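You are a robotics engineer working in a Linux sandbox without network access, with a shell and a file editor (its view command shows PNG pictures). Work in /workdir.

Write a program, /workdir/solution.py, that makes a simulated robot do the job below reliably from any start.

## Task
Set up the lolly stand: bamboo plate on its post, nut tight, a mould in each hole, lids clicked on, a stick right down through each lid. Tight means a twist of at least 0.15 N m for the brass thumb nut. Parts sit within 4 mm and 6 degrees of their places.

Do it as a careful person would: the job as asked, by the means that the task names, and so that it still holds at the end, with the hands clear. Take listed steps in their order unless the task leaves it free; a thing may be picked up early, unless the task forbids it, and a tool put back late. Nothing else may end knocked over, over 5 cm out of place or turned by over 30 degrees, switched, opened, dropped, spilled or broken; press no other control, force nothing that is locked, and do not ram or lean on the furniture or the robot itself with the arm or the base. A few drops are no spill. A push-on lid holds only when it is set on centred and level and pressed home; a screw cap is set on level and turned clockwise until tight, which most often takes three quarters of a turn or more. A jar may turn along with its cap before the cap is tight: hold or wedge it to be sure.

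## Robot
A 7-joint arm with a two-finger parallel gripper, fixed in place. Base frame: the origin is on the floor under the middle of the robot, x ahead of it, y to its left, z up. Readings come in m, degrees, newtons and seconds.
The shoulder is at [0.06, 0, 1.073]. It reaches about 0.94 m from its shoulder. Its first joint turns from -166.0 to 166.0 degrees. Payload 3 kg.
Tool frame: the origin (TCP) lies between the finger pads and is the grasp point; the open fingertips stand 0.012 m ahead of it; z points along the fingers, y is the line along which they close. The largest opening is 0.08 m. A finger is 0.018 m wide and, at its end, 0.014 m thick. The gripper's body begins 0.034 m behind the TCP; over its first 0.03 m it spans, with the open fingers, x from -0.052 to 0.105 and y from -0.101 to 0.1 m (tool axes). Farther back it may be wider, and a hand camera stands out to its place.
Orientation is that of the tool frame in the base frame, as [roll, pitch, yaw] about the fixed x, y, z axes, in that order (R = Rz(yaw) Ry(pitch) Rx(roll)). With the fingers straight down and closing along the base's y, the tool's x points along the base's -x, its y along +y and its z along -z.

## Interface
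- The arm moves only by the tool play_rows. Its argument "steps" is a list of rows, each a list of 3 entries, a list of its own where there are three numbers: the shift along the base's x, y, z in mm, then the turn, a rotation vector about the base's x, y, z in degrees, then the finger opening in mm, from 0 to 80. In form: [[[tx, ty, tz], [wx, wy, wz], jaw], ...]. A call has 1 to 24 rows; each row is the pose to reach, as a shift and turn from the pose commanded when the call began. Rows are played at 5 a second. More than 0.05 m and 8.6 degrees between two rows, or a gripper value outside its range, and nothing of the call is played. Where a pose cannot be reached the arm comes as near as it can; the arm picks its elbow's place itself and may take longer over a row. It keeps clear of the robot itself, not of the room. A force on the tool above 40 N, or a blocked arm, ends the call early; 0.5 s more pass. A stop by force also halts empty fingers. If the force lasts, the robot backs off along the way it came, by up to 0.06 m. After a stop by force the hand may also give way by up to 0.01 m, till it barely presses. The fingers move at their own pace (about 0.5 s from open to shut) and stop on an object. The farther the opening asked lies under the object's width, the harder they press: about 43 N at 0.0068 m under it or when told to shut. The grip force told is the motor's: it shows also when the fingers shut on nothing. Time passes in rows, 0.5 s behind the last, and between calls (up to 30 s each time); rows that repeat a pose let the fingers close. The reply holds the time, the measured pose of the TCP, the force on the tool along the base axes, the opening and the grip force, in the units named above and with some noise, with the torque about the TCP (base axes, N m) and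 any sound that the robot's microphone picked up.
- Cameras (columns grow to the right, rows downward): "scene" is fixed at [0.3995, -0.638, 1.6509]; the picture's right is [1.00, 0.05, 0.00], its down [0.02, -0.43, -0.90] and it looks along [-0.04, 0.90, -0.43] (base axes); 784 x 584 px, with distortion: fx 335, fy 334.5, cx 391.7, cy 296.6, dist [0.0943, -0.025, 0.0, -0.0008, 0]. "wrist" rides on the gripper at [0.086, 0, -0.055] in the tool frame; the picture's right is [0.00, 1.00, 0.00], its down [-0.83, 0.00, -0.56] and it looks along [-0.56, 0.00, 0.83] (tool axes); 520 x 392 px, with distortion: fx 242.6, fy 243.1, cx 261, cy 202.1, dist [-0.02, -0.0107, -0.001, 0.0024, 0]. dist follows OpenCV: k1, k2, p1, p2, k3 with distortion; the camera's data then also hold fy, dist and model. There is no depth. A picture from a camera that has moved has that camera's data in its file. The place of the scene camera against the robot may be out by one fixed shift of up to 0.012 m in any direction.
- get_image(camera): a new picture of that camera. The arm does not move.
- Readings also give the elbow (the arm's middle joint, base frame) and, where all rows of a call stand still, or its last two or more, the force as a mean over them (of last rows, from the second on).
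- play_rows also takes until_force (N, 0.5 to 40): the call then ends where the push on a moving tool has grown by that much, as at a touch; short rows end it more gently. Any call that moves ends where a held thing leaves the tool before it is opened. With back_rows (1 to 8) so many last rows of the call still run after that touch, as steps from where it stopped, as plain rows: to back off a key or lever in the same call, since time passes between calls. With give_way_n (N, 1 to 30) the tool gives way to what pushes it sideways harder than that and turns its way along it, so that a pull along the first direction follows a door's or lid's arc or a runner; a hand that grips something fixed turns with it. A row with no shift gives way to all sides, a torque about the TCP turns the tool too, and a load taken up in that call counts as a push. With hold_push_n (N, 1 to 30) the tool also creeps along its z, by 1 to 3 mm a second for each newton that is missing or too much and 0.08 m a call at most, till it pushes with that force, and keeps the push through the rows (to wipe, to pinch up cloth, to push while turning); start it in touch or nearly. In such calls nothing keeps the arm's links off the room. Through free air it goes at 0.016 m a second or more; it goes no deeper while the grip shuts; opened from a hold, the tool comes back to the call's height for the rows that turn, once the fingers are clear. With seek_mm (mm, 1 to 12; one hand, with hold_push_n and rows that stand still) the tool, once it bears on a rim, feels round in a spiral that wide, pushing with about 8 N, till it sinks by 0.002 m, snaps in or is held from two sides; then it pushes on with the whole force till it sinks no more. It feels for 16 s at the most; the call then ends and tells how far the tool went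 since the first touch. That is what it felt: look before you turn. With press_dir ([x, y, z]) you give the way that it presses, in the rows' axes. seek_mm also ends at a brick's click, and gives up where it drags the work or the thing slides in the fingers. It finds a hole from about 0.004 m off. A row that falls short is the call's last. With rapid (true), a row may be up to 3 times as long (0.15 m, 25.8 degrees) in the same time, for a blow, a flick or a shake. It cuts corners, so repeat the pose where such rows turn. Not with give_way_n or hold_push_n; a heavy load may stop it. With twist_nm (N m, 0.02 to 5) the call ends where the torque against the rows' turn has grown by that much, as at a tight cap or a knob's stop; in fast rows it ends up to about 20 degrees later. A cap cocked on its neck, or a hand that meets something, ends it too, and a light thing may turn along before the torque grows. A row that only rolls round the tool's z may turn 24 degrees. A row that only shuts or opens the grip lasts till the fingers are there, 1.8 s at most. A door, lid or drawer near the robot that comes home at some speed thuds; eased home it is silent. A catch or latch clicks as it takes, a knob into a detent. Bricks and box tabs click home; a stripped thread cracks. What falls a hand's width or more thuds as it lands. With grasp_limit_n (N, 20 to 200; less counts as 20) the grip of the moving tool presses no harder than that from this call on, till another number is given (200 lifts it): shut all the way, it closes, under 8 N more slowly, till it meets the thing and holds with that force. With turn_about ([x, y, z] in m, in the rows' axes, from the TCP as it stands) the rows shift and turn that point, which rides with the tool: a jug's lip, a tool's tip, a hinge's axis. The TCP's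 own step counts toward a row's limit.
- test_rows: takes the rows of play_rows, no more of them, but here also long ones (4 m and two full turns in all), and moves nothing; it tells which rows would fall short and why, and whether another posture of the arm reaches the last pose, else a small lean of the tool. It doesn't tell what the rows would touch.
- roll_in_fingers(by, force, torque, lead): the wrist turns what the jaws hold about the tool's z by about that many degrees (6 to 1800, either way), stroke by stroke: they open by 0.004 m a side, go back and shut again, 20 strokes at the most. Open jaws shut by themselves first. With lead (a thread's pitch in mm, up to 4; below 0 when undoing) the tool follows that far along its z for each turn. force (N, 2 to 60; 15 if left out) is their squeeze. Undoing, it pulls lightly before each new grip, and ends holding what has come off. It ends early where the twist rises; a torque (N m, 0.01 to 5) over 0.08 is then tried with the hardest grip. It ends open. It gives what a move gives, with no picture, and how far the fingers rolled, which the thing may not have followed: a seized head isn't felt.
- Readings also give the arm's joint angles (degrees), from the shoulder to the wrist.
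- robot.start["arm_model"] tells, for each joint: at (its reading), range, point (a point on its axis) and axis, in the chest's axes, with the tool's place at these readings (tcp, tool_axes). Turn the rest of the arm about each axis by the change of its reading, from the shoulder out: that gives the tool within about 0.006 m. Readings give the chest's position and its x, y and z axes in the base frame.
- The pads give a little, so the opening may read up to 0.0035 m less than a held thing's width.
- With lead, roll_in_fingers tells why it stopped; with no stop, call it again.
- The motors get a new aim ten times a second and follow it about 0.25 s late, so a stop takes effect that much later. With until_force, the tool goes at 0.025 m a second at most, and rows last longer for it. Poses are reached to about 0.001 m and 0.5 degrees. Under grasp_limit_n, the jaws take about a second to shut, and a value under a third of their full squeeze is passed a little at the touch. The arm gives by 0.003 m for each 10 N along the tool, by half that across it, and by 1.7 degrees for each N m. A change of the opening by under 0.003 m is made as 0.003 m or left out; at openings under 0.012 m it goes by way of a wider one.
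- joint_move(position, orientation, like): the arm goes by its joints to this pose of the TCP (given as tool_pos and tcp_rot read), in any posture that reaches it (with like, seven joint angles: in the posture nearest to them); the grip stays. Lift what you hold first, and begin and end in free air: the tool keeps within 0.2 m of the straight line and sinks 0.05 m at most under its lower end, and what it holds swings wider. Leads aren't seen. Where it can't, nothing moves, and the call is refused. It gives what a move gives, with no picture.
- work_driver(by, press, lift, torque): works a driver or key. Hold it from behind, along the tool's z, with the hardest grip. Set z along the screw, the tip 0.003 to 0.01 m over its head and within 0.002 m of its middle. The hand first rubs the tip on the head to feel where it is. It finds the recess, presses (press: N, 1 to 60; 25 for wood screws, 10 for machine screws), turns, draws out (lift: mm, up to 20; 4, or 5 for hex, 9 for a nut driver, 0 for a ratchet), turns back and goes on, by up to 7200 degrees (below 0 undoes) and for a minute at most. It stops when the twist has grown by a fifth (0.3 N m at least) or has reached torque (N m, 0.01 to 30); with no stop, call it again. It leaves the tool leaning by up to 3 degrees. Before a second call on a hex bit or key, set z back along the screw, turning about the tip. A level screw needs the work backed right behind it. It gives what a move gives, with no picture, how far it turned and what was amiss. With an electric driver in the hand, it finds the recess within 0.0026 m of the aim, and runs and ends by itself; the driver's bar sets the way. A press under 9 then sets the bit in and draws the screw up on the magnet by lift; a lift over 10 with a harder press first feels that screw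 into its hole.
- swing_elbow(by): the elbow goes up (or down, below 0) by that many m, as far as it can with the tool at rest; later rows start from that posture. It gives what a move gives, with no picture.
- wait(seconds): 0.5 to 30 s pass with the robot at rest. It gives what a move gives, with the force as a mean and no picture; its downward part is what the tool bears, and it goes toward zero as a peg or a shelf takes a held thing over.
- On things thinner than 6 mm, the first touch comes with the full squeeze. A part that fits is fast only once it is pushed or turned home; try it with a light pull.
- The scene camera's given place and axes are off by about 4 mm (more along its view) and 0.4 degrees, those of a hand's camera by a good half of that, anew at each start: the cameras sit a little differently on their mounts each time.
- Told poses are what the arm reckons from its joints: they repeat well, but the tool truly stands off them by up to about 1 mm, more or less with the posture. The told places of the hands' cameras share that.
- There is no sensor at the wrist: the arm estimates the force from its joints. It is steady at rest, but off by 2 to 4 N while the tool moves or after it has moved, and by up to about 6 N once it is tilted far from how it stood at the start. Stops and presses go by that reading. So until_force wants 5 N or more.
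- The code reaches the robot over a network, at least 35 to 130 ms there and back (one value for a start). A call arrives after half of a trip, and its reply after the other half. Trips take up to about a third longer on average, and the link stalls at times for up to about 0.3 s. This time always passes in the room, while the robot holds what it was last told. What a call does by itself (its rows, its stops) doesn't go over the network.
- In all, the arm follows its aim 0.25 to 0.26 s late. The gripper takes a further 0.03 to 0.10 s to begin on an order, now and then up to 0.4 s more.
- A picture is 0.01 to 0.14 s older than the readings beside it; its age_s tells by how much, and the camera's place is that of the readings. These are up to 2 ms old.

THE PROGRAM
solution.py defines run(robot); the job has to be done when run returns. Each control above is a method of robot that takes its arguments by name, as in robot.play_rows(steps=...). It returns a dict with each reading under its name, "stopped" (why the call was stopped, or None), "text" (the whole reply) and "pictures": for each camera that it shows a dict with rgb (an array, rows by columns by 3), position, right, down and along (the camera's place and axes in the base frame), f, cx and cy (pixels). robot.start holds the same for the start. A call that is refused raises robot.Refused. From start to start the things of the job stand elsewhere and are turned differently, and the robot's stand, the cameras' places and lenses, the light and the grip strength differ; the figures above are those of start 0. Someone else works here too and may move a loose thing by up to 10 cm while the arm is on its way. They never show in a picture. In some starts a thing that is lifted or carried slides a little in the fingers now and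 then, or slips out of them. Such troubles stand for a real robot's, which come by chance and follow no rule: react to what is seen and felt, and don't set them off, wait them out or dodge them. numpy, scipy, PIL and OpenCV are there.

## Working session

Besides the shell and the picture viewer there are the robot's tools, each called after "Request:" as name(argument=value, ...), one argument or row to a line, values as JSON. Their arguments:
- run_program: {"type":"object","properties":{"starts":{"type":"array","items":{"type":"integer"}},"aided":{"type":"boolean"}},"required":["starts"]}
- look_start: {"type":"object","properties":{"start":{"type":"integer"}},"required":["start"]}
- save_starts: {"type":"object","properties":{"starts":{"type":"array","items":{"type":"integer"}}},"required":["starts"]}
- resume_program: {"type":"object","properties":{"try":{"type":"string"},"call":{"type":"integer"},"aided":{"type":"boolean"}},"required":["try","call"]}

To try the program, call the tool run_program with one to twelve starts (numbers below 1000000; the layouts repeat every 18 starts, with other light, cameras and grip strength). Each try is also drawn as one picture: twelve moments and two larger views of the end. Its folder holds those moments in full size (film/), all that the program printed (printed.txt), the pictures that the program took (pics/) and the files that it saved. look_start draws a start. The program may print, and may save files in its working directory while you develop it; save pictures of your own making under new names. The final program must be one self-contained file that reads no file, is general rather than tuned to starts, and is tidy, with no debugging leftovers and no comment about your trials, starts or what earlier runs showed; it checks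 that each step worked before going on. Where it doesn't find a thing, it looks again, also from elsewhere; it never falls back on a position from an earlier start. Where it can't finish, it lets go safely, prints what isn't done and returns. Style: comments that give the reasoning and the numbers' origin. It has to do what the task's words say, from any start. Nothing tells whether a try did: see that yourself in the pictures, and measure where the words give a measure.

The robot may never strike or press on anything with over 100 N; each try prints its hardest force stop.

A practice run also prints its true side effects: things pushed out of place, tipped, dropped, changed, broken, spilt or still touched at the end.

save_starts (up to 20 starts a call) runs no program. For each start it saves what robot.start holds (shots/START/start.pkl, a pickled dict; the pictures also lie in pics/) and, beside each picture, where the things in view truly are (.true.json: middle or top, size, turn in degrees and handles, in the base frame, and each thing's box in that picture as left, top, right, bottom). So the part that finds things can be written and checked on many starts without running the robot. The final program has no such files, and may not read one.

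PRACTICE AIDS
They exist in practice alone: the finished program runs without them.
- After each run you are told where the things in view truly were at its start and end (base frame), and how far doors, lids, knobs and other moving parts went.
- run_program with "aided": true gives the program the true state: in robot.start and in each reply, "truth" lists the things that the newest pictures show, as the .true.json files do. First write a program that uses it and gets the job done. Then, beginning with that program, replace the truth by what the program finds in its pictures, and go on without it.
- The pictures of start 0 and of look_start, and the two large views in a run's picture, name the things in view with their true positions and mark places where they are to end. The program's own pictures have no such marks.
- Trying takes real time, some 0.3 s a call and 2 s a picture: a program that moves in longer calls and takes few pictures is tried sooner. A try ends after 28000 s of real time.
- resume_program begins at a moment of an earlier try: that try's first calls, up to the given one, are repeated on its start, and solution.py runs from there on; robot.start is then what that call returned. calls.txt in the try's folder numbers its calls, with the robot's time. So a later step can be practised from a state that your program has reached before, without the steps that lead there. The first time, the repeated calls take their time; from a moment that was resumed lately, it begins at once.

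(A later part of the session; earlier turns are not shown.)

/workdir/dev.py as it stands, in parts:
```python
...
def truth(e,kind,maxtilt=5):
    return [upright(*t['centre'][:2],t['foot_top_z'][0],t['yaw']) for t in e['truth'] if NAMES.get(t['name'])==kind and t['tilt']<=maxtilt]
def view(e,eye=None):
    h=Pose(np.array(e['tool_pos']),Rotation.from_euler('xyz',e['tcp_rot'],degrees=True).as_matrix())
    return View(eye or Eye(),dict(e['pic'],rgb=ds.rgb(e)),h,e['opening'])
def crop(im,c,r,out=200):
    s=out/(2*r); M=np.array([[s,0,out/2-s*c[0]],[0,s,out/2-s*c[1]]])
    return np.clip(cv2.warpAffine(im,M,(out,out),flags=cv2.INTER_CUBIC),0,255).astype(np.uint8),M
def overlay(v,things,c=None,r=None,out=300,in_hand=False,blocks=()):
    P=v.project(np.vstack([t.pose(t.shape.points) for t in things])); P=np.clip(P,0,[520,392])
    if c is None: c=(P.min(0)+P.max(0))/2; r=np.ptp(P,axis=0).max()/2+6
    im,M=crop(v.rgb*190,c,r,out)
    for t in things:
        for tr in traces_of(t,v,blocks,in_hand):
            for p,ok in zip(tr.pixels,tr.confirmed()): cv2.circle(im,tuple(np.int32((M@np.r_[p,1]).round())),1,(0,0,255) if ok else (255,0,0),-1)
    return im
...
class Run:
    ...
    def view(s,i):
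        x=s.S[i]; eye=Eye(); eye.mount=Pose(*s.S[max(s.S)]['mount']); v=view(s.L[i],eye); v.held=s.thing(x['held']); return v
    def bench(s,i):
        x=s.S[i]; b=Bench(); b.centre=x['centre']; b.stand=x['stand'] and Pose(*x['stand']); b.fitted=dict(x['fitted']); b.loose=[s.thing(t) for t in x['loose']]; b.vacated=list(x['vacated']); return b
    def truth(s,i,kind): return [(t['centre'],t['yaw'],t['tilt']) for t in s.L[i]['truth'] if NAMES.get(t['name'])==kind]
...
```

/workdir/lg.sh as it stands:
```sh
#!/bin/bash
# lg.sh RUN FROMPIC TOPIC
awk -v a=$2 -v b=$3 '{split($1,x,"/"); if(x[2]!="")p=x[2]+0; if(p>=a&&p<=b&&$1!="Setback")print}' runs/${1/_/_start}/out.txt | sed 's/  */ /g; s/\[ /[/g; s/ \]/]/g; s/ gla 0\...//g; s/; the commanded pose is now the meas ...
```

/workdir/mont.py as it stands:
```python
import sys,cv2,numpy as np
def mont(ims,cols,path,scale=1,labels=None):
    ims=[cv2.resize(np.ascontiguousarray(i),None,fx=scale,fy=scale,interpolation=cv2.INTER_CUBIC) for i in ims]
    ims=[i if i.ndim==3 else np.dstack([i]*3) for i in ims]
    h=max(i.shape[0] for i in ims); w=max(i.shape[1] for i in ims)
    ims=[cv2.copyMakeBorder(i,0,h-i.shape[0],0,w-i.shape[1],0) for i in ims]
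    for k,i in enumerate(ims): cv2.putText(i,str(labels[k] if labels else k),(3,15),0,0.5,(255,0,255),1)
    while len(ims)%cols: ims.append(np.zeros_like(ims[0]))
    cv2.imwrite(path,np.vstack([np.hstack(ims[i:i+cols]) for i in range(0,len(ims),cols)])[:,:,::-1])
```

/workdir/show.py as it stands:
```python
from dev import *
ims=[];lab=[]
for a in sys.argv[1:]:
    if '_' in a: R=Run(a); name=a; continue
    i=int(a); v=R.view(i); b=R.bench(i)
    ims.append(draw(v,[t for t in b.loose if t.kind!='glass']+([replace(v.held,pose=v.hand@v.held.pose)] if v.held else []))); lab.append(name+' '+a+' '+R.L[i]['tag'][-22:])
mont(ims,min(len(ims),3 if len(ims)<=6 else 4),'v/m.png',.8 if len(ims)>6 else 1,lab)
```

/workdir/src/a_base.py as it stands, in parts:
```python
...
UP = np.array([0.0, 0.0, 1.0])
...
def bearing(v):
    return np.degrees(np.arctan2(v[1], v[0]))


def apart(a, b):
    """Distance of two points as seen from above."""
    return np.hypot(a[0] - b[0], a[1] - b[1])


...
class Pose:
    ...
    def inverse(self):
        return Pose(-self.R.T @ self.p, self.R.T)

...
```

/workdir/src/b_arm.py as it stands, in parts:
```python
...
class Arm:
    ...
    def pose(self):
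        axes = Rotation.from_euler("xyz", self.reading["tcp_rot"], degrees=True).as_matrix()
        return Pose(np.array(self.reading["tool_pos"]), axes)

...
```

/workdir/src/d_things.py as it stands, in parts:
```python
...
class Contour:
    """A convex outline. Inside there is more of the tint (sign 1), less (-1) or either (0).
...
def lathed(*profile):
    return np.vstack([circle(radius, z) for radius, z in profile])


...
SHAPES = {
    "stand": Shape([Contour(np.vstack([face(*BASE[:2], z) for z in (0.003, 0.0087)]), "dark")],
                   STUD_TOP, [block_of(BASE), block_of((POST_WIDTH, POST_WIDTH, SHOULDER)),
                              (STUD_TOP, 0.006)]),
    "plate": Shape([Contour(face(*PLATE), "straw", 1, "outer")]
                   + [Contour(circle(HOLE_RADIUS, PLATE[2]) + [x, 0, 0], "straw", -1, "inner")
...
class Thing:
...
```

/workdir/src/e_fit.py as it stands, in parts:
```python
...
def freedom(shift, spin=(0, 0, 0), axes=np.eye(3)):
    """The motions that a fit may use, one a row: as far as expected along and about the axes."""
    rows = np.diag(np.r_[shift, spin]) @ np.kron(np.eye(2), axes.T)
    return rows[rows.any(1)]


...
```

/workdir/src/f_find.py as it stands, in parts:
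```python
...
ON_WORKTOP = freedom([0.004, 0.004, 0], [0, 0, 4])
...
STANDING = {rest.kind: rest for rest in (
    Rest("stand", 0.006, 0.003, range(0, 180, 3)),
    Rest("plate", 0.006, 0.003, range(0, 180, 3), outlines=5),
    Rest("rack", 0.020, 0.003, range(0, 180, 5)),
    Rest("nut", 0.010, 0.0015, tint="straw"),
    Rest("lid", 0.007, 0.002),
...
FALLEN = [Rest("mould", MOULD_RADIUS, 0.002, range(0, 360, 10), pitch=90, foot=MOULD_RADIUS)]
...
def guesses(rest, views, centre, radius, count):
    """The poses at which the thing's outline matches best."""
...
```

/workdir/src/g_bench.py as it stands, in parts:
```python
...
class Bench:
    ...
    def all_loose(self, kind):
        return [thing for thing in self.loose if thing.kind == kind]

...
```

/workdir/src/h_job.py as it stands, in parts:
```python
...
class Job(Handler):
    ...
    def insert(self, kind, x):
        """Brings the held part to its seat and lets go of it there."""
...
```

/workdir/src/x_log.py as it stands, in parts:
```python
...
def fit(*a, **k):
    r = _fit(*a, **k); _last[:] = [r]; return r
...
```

View /workdir/v/m.png

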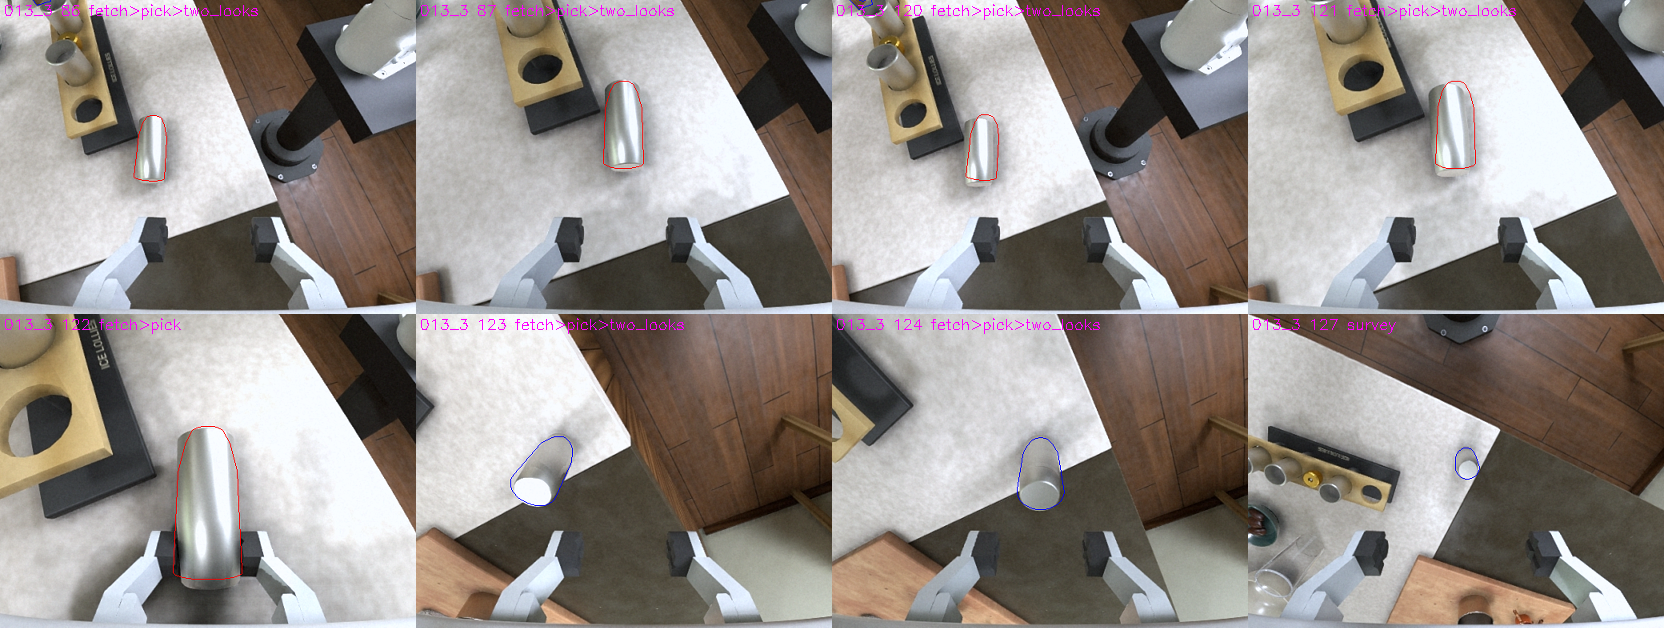

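```bash
cd /workdir && cat > t13.py <<'E'
from dev import *
R=Run('013_3'); idx=[86,87,108,109,120,121]; V=[R.view(i) for i in idx]
m=R.bench(86).all_loose('mould')[0]; ax=m.pose.R[:,2]; yaw=bearing(-ax)
p=FALLEN[0].pose(*(np.array([.62,.175])+ax[:2]*.039),yaw)
ims=[]
for prof in ([(.0103,0),(.0137,.008),(.0172,.025),(.0174,.0774)],[(.014,0),(.0174,.025),(.0174,.078)],[(.0132,0),(.015,.005),(.0172,.03),(.0174,.078)]):
    SHAPES['mould'].contours[0]=Contour(lathed(*prof),'dark',0)
    t=Thing('mould',p)
    for k in range(2): t=fit(t,V,ON_WORKTOP,(),3)
    print(t.support,1000*t.middle,[round(fit(t,[v],ON_WORKTOP*.01,(),0).support,2) for v in V])
    ims+=[overlay(v,[t],out=400) for v in V[1:4:2]]
v=R.view(122); ims.append(crop(v.rgb*190,(260,240),115,400)[0]); v=R.view(123); ims.append(crop(v.rgb*190,(158,195),55,400)[0])
mont(ims,4,'v/m.png')
E
python t13.py
```

```text
0.7704918032786885 [620.54 176.87 917.5 ] [np.float64(0.75), np.float64(0.66), np.float64(0.74), np.float64(0.71), np.float64(0.75), np.float64(0.7)]
0.8145800316957211 [620.58 176.66 917.5 ] [np.float64(0.8), np.float64(0.7), np.float64(0.79), np.float64(0.73), np.float64(0.79), np.float64(0.76)]
0.8149920255183413 [620.61 176.85 917.5 ] [np.float64(0.8), np.float64(0.7), np.float64(0.78), np.float64(0.74), np.float64(0.81), np.float64(0.73)]
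```

View /workdir/v/m.png

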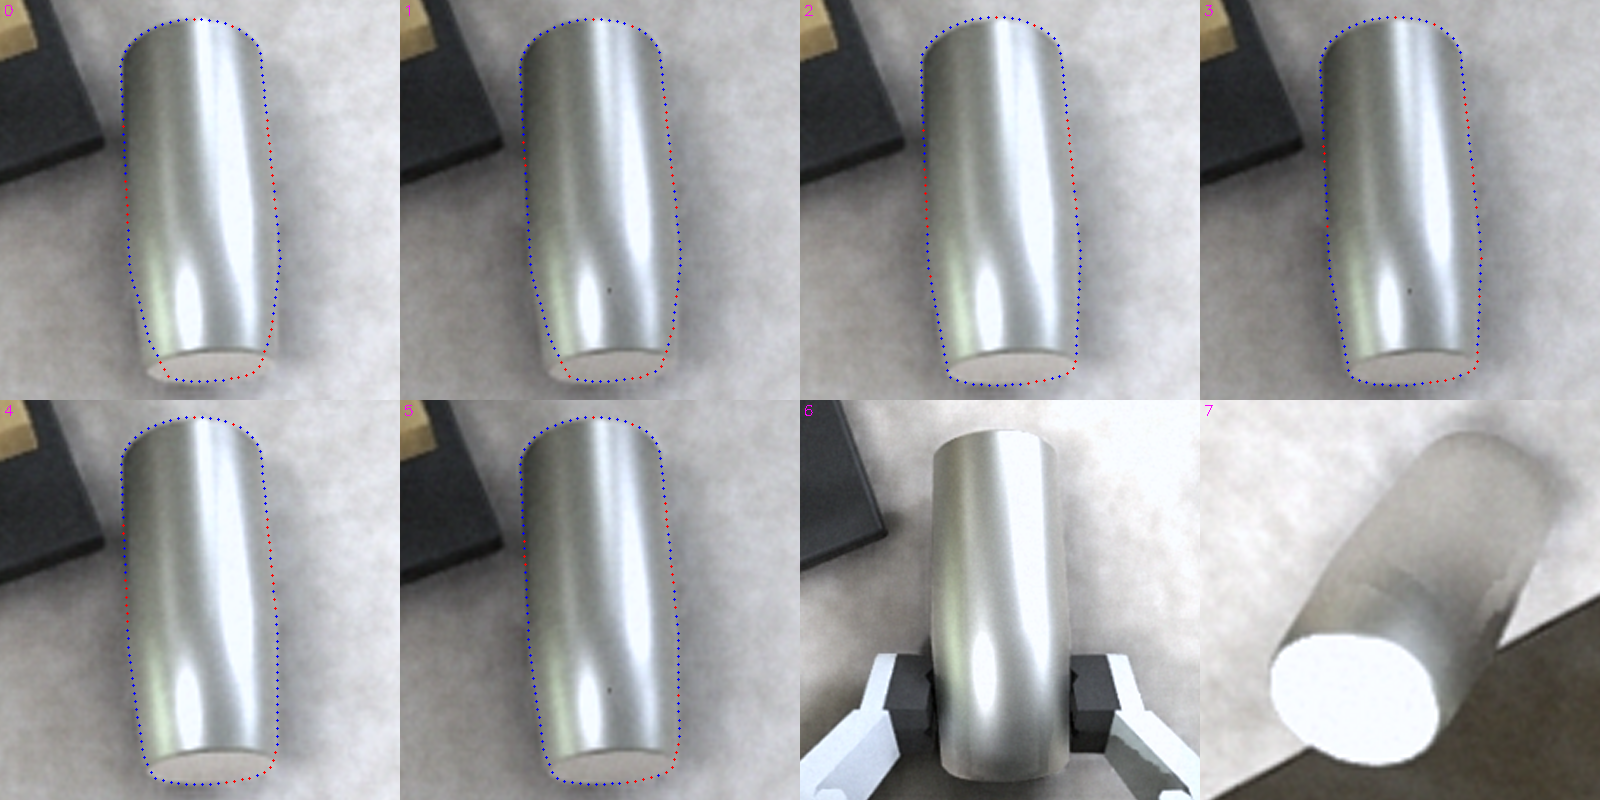

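```bash
cd /workdir && ./lg.sh 013_2 106 142 'secure' | sed 's/lean \[.*at/at/' | cut -c1-120| head -36; grep -E "40 N|above" runs/013_start2/rows.txt | cut -c1-260;  echo; ./lg.sh 013_5 104 190 'sighted|follow|secure|lower|measured lid' | cut -c1-120 | head -40
```

```text
330/109 survey sti 0.63 sti 0.59 sti 0.51
 ! the stick NOT THERE (last fit stick 0.00)
334/111 choose stick [343.6 555.9 968.8] head 90 at [0. 0. 117.]
338/113 measured stick 0.74 moved [1.1 -0.6 0.] 0.0 lean 1.7 ERR [0.7 0.3 1.8] yaw 0.1 tilt 1
346/115 sighted 0.87 [0. -0.1 0.] open 1.8
346/115 follow_load ERR [0.7 0.8 2.8] yaw 0.1 tilt 0
346/115 measured lid 0.92 moved [1.5 -0.5 0.] 0.0 lean 0.0 ERR [0.2 0.4 -0.] yaw -0.2 tilt 0
348/116 sighted 0.87 [0. 0.2 -0.] open 1.8
348/116 follow_load ERR [0.4 1.3 2.7] yaw 0.1 tilt 0
350/116 lower stick 3.2 [1.7, -1.0, 1.5]
356/118 measured stick 0.81 moved [0. -0.7 0.6] -3.4 lean 0.2 ERR [0.3 0.7 1.1] yaw -3.6 tilt 0
356/118 choose None
356/118 choose None
 ! no stick can be gripped (last fit stick 0.81)
373/126 survey rac 0.89 sti 0.68 sti 0.68 sti 0.60
 ! the stick NOT THERE (last fit stick 0.01)
377/128 choose stick [380. 555. 966.5] head 90 at [0. 0. 117.]
381/130 measured stick 0.85 moved [0.8 0.1 0.] -0.0 lean 1.5 ERR [0.8 0.1 -0.5] yaw 0.1 tilt 1
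389/132 sighted 0.87 [-0. -0.3 -0.9] open 2.1
389/132 follow_load ERR [0.4 0.2 1.1] yaw -0.3 tilt 1
389/132 measured lid 0.92 moved [-0.7 0.1 0.] -0.9 lean 0.0 ERR [-0.2 -0.4 -0.] yaw -0.5 tilt 0
391/133 sighted 0.87 [0. -0. 0.3] open 2.1
391/133 follow_load ERR [0.2 0. 1.] yaw -0.1 tilt 1
393/133 lower stick 0.7 [0.4, -1.4, 1.0]
399/135 measured stick 0.79 moved [-0.4 0.2 0.1] 4.0 lean 1.3 ERR [-0.6 -0.2 0.6] yaw 3.5 tilt 0
399/135 choose stick [419.8 555.3 971.8] head 90 at [0. 0. 117.]
403/137 measured stick 0.75 moved [0. -0.2 0.] -0.0 lean 1.5 ERR [-0.2 0. 4.8] yaw -0.1 tilt 1
411/139 sighted 0.87 [0. 0.2 0.] open 1.8
411/139 follow_load ERR [-0.1 0.9 5.7] yaw -0.1 tilt 1
411/139 measured lid 0.93 moved [-0.2 -0.6 0.] -0.3 lean 0.0 ERR [0.4 -0.2 -0.] yaw -0.7 tilt 0
413/140 sighted 0.87 [0. -0.3 -0.] open 1.8
413/140 follow_load ERR [0.2 0.6 4.7] yaw -0.1 tilt 1
415/140 lower stick 5.4 [0.1, -1.8, 1.0]
415/140 feel_in SEEK [1.7 1. 5.4]
421/142 measured stick 0.83 moved [0.5 -0.9 0.3] 1.6 lean 0.7 ERR [-0.1 -0.1 0.8] yaw 0.9 tilt 0
421/142 choose stick [452.6 556.1 966.5] head 90 at [-0. -0. 117.]
279 play insert>push>feel {'until_force': 30} 10 404.6 [0.1127, 0.5442, 0.9887] [-179.9, 0.1, -61.1] [0.2, -3.3, 0.9] -0.07 0.0405 [74.4, 5.5, 10.2, 124.8, -1.3, 49.8, -33.5] stopped in row 10: the force on the tool passed its limit at 40 N (the read ['heard: 

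332/105 measured stick 0.86 moved [-0.4 -0.9 -0.] -0.0 lean 1.5 ERR [-1.1 0.2 -0.5] yaw 0.3 tilt 1
 ! the stick NOT THERE (last fit stick 0.49)
367/118 survey rac 0.90 sti 0.80 sti 0.76 stiF 0.54
 ! the stick NOT THERE (last fit stick 0.46)
371/120 choose stick [688.2 450.5 968.6] head 209 lean [-1.9 29.9 0.] at [-0. -0. 117.]
 ! the stick NOT THERE (last fit stick 0.40)
393/130 survey rac 0.92 sti 0.82 sti 0.80 sti 0.00
 ! the stick NOT THERE (last fit stick 0.45)
398/132 choose stick [711.4 426.9 968.6] head 60 lean [-1.8 -20.6 0.] at [0. 0. 117.]
402/134 measured stick 0.65 moved [-0.5 0.8 0.] -0.0 lean 1.7 ERR [-1.1 1.7 1.6] yaw 15.0 tilt 1
 ! a move ended early (stopped in row 2: the held thing left the tool) (last fit stick 0.65)
423/142 survey rac 0.91 stiF 0.81 sti 0.77 stiF 0.52
427/144 measured stick 0.50 moved [-0.6 -0.1 0.2] -2.2 lean 0.4 ERR [-1.6 0.1 0.7] yaw -2.0 tilt 0
 ! the stick NOT THERE (last fit stick 0.48)
449/154 survey rac 0.90 sti 0.82 sti 0.80 sti 0.01
 ! the stick NOT THERE (last fit stick 0.45)
453/156 choose stick [688. 450.6 968.7] head 210 lean [-2. 20.1 0.] at [0. 0. 117.]
457/158 measured stick 0.57 moved [-0.8 -0.5 0.] 0.0 lean 2.3 ERR [-1.7 1.1 1.7] yaw -15.0 tilt 1
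 ! a move ended early (stopped in row 2: the held thing left the tool) (last fit stick 0.57)
479/166 survey rac 0.91 stiF 0.77 sti 0.71 sti 0.00
 ! the stick NOT THERE (last fit stick 0.47)
484/168 choose stick [685.7 446.5 967.2] head 48 lean [2.5 -23.7 0.] at [-0. 0. 117.]
488/170 measured stick 0.81 moved [0.2 -0.2 0.] 0.0 lean 4.3 ERR [-1.1 0.3 0.2] yaw 2.0 tilt 5
 ! the arm fell short of its aim (last fit lid 0.87)
 ! a stick could not be fitted (last fit lid 0.87)
Giving up: a stick could not be fitted
 ! the arm fell short of its aim (last fit lid 0.87)
Giving up: the arm fell short of its aim
Not done: stick, stick, stick
```

```bash
cd /workdir && ./lg.sh 013_2 0 13;  ./lg.sh 013_17 0 14; ./lg.sh 013_2 96 108 'sighted|follow|secure'; grep -E "^(49[3-8]) " runs/013_start5/rows.txt | cut -c1-220; python show.py 013_2 6 12 13 103 013_17 6 13 013_5 109 110 119 120 133 134
```

```text
13/5 calibrate True 0.98 [-1.8 -0.6 4.2] ERR [-0.1 0.3 0.] yaw 0.3 tilt 0
30/13 survey pla 0.97 rac 0.61 lid 0.95 lid 0.95 lid 0.94 lid 0.92 nut 0.95 mou 0.88 mou 0.82 mou 0.78 mou 0.72 sti 0.10 sti 0.09 sti 0.08 sti 0.00
30/13 choose plate [181.6 345.4 904.] head 0 lean [0. 0. 0.] at [0. 0. 13.8]
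19/8 calibrate True 0.98 [2.5 0.1 0.5] ERR [0.4 -0.2 0.] yaw -0.3 tilt 0
298/96 measured mould 0.84 moved [-0.3 -0. 0.] 0.6 lean 0.0 ERR [-0.3 0.3 0.] yaw 0.0 tilt 0
301/97 lower lid 0.9 [0.0, -1.6, 0.7]
303/97 push heard: snap
309/99 measured lid 0.94 moved [-0.1 0.4 0.3] -1.2 lean 0.5 ERR [-0.5 0.7 0.3] yaw -0.6 tilt 0
309/99 choose stick [172. 351.1 966.5] head 91 lean [-0.3 -0.4 0.] at [-0. 0. 117.]
 ! the stick NOT THERE (last fit stick 0.00)
493 play insert>two_looks>travel>move {} 10 761.0 [0.5123, 0.5333, 1.1688] [180.0, 20.1, -136.1] [-1.1, -0.6, -0.2] -0.13 0.0021 [56.8, 13.6, -7.5, 92.8, -0.3, 53.7, 6.0]  []
494 PIC 171 insert>two_looks
495 play insert>two_looks>travel>move {} 3 762.3 [0.4643, 0.5837, 1.1686] [180.0, 20.1, -136.1] [-1.6, -1.3, -0.3] -0.05 0.0021 [60.8, 15.8, -5.4, 89.5, -3.2, 55.2, 13.3]  []
496 PIC 172 insert>two_looks
497 play insert>move {} 8 764.6 [0.4987, 0.6183, 1.1421] [179.8, 20.9, -135.2] [-1.9, -1.0, 21.3] -0.06 0.0021 [61.1, 25.9, -7.4, 79.0, -0.2, 54.7, 10.3]  []
498 play withdraw>put_down>travel>move {} 13 767.8 [0.5787, 0.2778, 1.0207] [-179.7, 19.1, -139.6] [-0.9, -0.2, -0.2] -0.02 0.0021 [42.6, 3.0, -14.8, 129.0, 9.1, 29.6, -19.6]  []
```

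View /workdir/v/m.png

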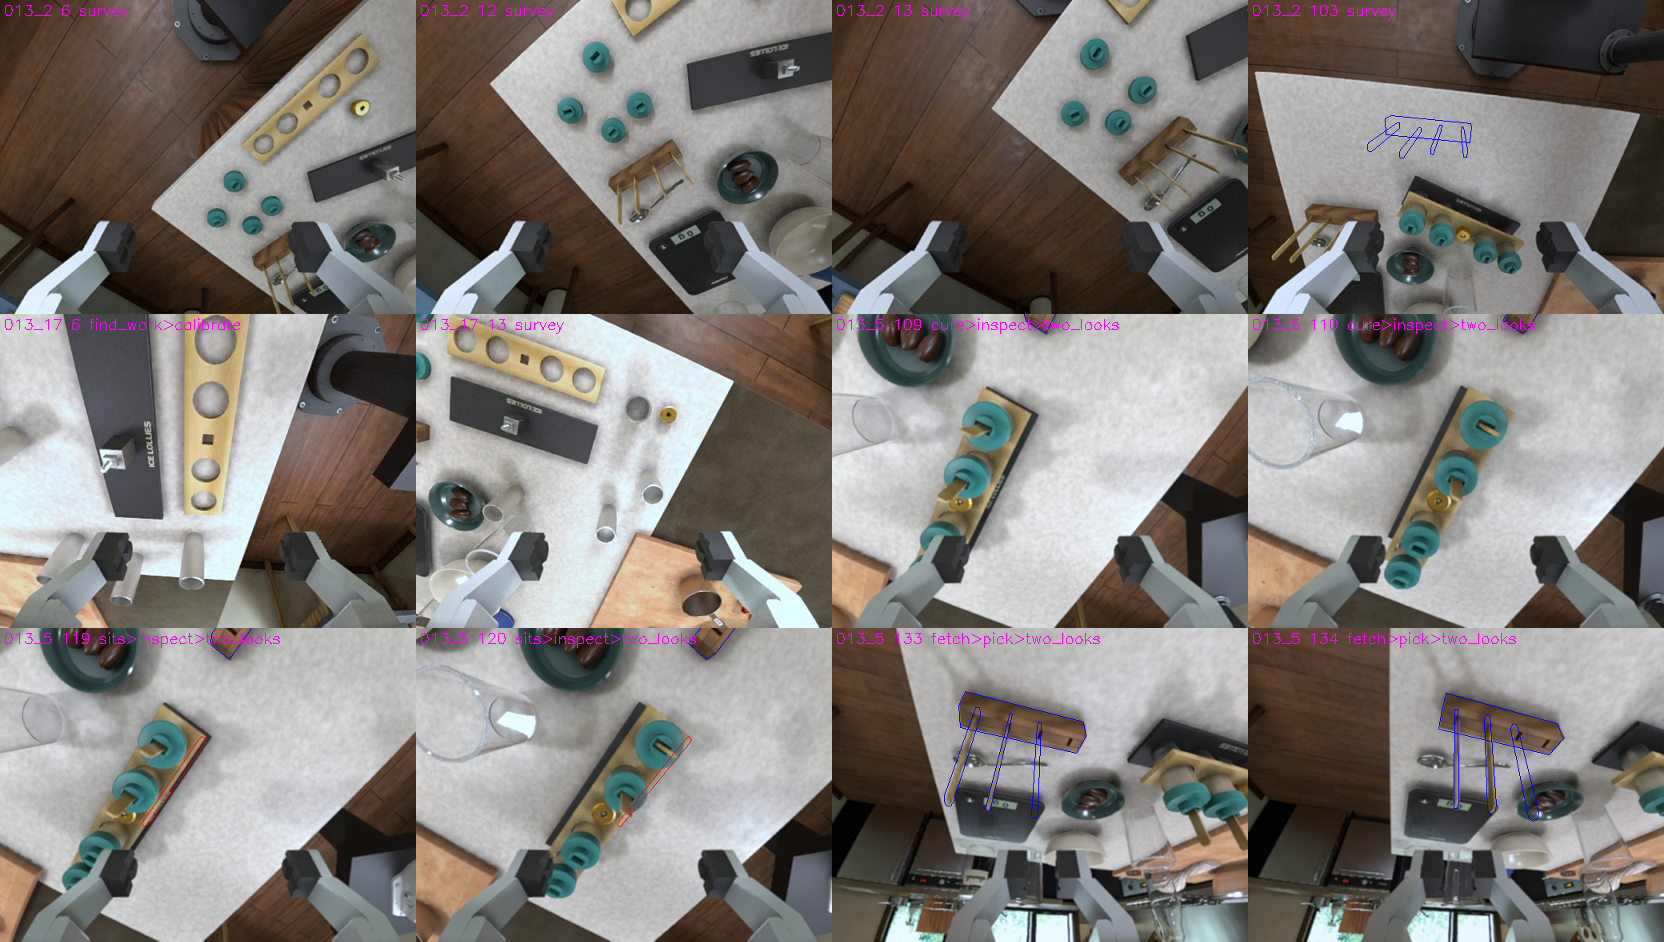

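```bash
cd /workdir && ./lg.sh 013_15 118 200 'sighted|follow|lower|push' | cut -c1-125 | head -34; grep "left the tool" runs/013_start{15,10,3}/rows.txt | sed 's/runs.013_//; s/.rows.txt//' | cut -c1-130;  python - <<'E'
import sys,os; sys.path.insert(0,'/workdir')
from dev import *
R=Run('013_15'); seen=set()
for i in range(120,len(R.L)):
    for t in R.truth(i,'lid'):
        k=(round(t[0][0],2),round(t[0][1],2),t[2])
        if t[0][2]<.99 and k not in seen and 'survey' in R.L[i]['tag']: print(i,t); seen.add(k)
E
```

```text
355/121 survey rac 0.81 lid 0.95 lid 0.94 sti 0.78 sti 0.74 sti 0.66 sti 0.64
 ! the lid NOT THERE (last fit lid 0.14)
359/123 choose lid [580.2 319.7 911.] head 49 lean [0. -10. 0.] at [0. 0. 15.3]
363/125 measured lid 0.94 moved [-0.5 0.2 0.] 0.5 lean 0.0 ERR [-0.3 -0.1 0.] yaw 0.9 tilt 0
371/128 measured mould 0.85 moved [-0.3 0.2 0.] 0.6 lean 0.0 ERR [-0.6 0.5 0.] yaw 0.0 tilt 0
382/131 measured lid 0.94 moved [0.9 0.6 0.4] 0.6 lean 0.5 ERR [-0.6 0.2 0.4] yaw 1.1 tilt 0
382/131 secure DONE ('lid', -0.042) t=553 cpu=61
382/131 choose lid [512.8 400.1 911.] head 56 lean [-0. -20. 0.] at [0. 0. 16.3]
386/133 measured lid 0.94 moved [-0.2 0.2 0.] -0.1 lean 0.0 ERR [-0.4 0.3 0.] yaw -0.9 tilt 0
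394/136 measured mould 0.78 moved [-0.1 -0.2 0.] 0.3 lean 0.0 ERR [-0.4 0.3 0.] yaw 0.0 tilt 0
407/140 measured lid 0.93 moved [1.6 -0.2 0.1] 0.9 lean 0.4 ERR [0.3 0.1 0.1] yaw 0.3 tilt 0
407/140 secure DONE ('lid', 0.042) t=584 cpu=63
 ! no loose lid is to be seen (last fit lid 0.93)
425/148 survey rac 0.81 sti 0.79 sti 0.75 sti 0.69 sti 0.66
 ! the lid NOT THERE (last fit lid 0.19)
 ! no loose lid is to be seen (last fit lid 0.19)
446/158 survey rac 0.82 sti 0.68 sti 0.63 sti 0.49 sti 0.44
 ! the lid NOT THERE (last fit lid 0.08)
 ! no loose lid is to be seen (last fit lid 0.08)
467/168 survey rac 0.81 sti 0.79 sti 0.74 sti 0.68 sti 0.67
 ! the lid NOT THERE (last fit lid 0.20)
 ! no loose lid is to be seen (last fit lid 0.20)
489/178 survey rac 0.80 sti 0.77 sti 0.73 sti 0.69 sti 0.65
 ! the lid NOT THERE (last fit lid 0.18)
 ! no loose lid is to be seen (last fit lid 0.18)
510/188 survey rac 0.82 sti 0.66 sti 0.63 sti 0.49 sti 0.47
 ! the lid NOT THERE (last fit lid 0.08)
 ! no loose lid is to be seen (last fit lid 0.08)
 ! a lid could not be fitted (last fit lid 0.08)
Giving up: a lid could not be fitted
Not done: lid, stick, stick, stick, stick
start15:183 play insert>two_looks>travel>move {} 13 283.5 [0.28, 0.5944, 1.0898] [180.0, 0.1, 10.7] [0.1, -1.3, 0.9] -0.02 0.0 [36
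start15:338 play insert>two_looks>travel>move {} 16 496.1 [0.4181, 0.3382, 1.0418] [-179.6, 0.0, -145.2] [0.8, -3.9, 0.7] -0.15 0.
start10:304 play insert>two_looks>travel>move {} 16 475.1 [0.3937, 0.5141, 1.0396] [-179.8, 0.1, -131.3] [-0.2, -0.5, 0.0] -0.21 0
start3:162 play insert>two_looks>travel>move {} 12 272.5 [0.6321, 0.1774, 1.0894] [180.0, -0.1, -23.6] [-0.1, -0.7, 0.9] -0.19 0.0
start3:192 play insert>two_looks>travel>move {} 10 316.8 [0.7916, 0.0588, 1.0883] [179.9, 0.0, 108.2] [-0.8, -1.0, 1.3] -0.08 0.0 
120 ([0.376, 0.497, 0.911], 78.0, 180)
120 ([0.513, 0.4, 0.911], -63.0, 0)
120 ([0.58, 0.32, 0.911], -61.0, 0)
```

```bash
cd /workdir && cat > t14.py <<'E'
from dev import *
cv2.setNumThreads(1)
PROF={'old':[(.0103,0),(.0137,.008),(.0172,.025),(.0174,.0774)],'new':[(.0138,0),(.0172,.027),(.0174,.0774)]}
SHAPES['mould'].contours[0]=Contour(lathed(*PROF['new']),'dark',0)
res={}
for d in sorted(glob.glob('runs/013*'))+['runs/011_start0']:
    R=Run(d); ref=None
    for i,e in enumerate(R.L):
        h=R.S[i]['held']
        if not h: ref=None; continue
        v=R.view(i); k=v.held.kind; T=R.truth(i,k)
        if not T: continue
        mid=v.hand(v.held.middle); c=v.hand.inverse()(min((t[0] for t in T),key=lambda c:np.linalg.norm(c-mid)))
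        if np.linalg.norm(c-v.held.middle)>.02: continue
        if ref is None: nom=v.held
        def meas(F): f=fit(Thing(k,v.hand@nom.pose),[v],freedom(F,axes=v.hand.R),(),14,True); return v.hand.inverse()(f.middle),f.support
        m=[meas(F) for F in ([0,.001,.003],[.003,.001,.003])] if k=='mould' else [meas([.003,.001,.003])]
        if ref is None: ref=(c,m); res.setdefault(k+'abs',[]).append(np.r_[(m[-1][0]-c)*1000,m[-1][1]]); shown=False; continue
        tr=(c-ref[0])*1000; es=[(a[0]-b[0])*1000 for a,b in zip(m,ref[1])]
        if np.linalg.norm(tr)>1.9:
            if not shown: print(d[9:],i,k,'down',(v.hand.R.T@-UP).round(1),'true',tr.round(1),*[x.round(1) for x in es]); shown=True
        else: res.setdefault(k,[]).append(np.concatenate(es))
for k,v in res.items(): print(k,len(v),np.mean(v,0),np.std(v,0),np.abs(v).max(0))
E
OMP_NUM_THREADS=1 python t14.py > o0.txt 2>&1 &
cat > t15.py <<'E'
from dev import *
cv2.setNumThreads(1)
for d in ['013_2','013_17']:
    R=Run(d); S=[i for i,e in enumerate(R.L) if e['tag']=='survey']
    c=np.mean([t[0] for t in max((R.truth(i,'stick') for i in S[:8]),key=len)],0)
    for j in range(0,len(S),8):
        V=[R.view(i) for i in S[j:j+8]]; G=guesses(STANDING['rack'],V,R.bench(S[0]).centre,.48,30)
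        print(d,[(n,round(apart(g.p,c)*1000),round(g.yaw),round(fit(Thing('rack',g),V,ON_WORKTOP,(),3).support,2)) for n,g in enumerate(G) if apart(g.p,c)<.05])
E
OMP_NUM_THREADS=1 python t15.py; wait; cat o0.txt
```

```text
013_2 [(3, 15, 0, np.float64(0.09))]
013_2 [(0, 15, 0, np.float64(0.11))]
013_2 [(0, 2, 175, np.float64(0.89))]
013_17 [(0, 13, 90, np.float64(0.1))]
013_17 [(0, 12, 90, np.float64(0.14))]
start10 77 lid down [-0. -0.  1.] true [-1.   1.1  1.6] [ 0.8 -0.2  1.7]
start5 68 lid down [ 0. -0.  1.] true [ 1.9  0.4 -0.2] [ 0.3  0.3 -0.2]
start5 76 lid down [-0.  0.  1.] true [ 0.7  1.5 -1.1] [-1.   0.1  0.4]
plateabs 9 [ 0.23  0.26 -0.06  0.88] [0.4  0.44 0.43 0.02] [0.85 0.9  0.79 0.91]
plate 18 [-0.17 -0.1   0.14] [0.18 0.19 0.28] [0.55 0.5  0.62]
nutabs 9 [ 2.39  0.06 -1.53  0.81] [3.15 0.53 1.38 0.08] [6.54 1.1  3.12 0.87]
nut 27 [ 0.61  0.04 -0.28] [1.32 0.27 0.69] [3.36 0.64 1.8 ]
mouldabs 40 [ 0.28  0.07 -0.2   0.75] [1.27 0.75 0.89 0.09] [3.94 2.6  2.87 0.88]
mould 109 [-0.   -0.01 -0.21  0.04  0.   -0.28] [0.   0.33 0.88 0.91 0.28 1.01] [0.   1.81 4.57 3.41 0.96 4.08]
lidabs 33 [ 0.1   0.05 -0.42  0.84] [0.49 0.59 0.24 0.05] [1.4  1.26 1.22 0.9 ]
lid 93 [-0.11  0.1   0.22] [0.47 0.37 0.51] [1.63 0.95 1.87]
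stickabs 27 [-2.15  0.02  0.04  0.88] [1.59 0.55 2.07 0.01] [5.   1.67 6.72 0.9 ]
stick 53 [-0.59 -0.02 -0.05] [1.64 0.21 0.61] [3.95 0.48 1.74]
```

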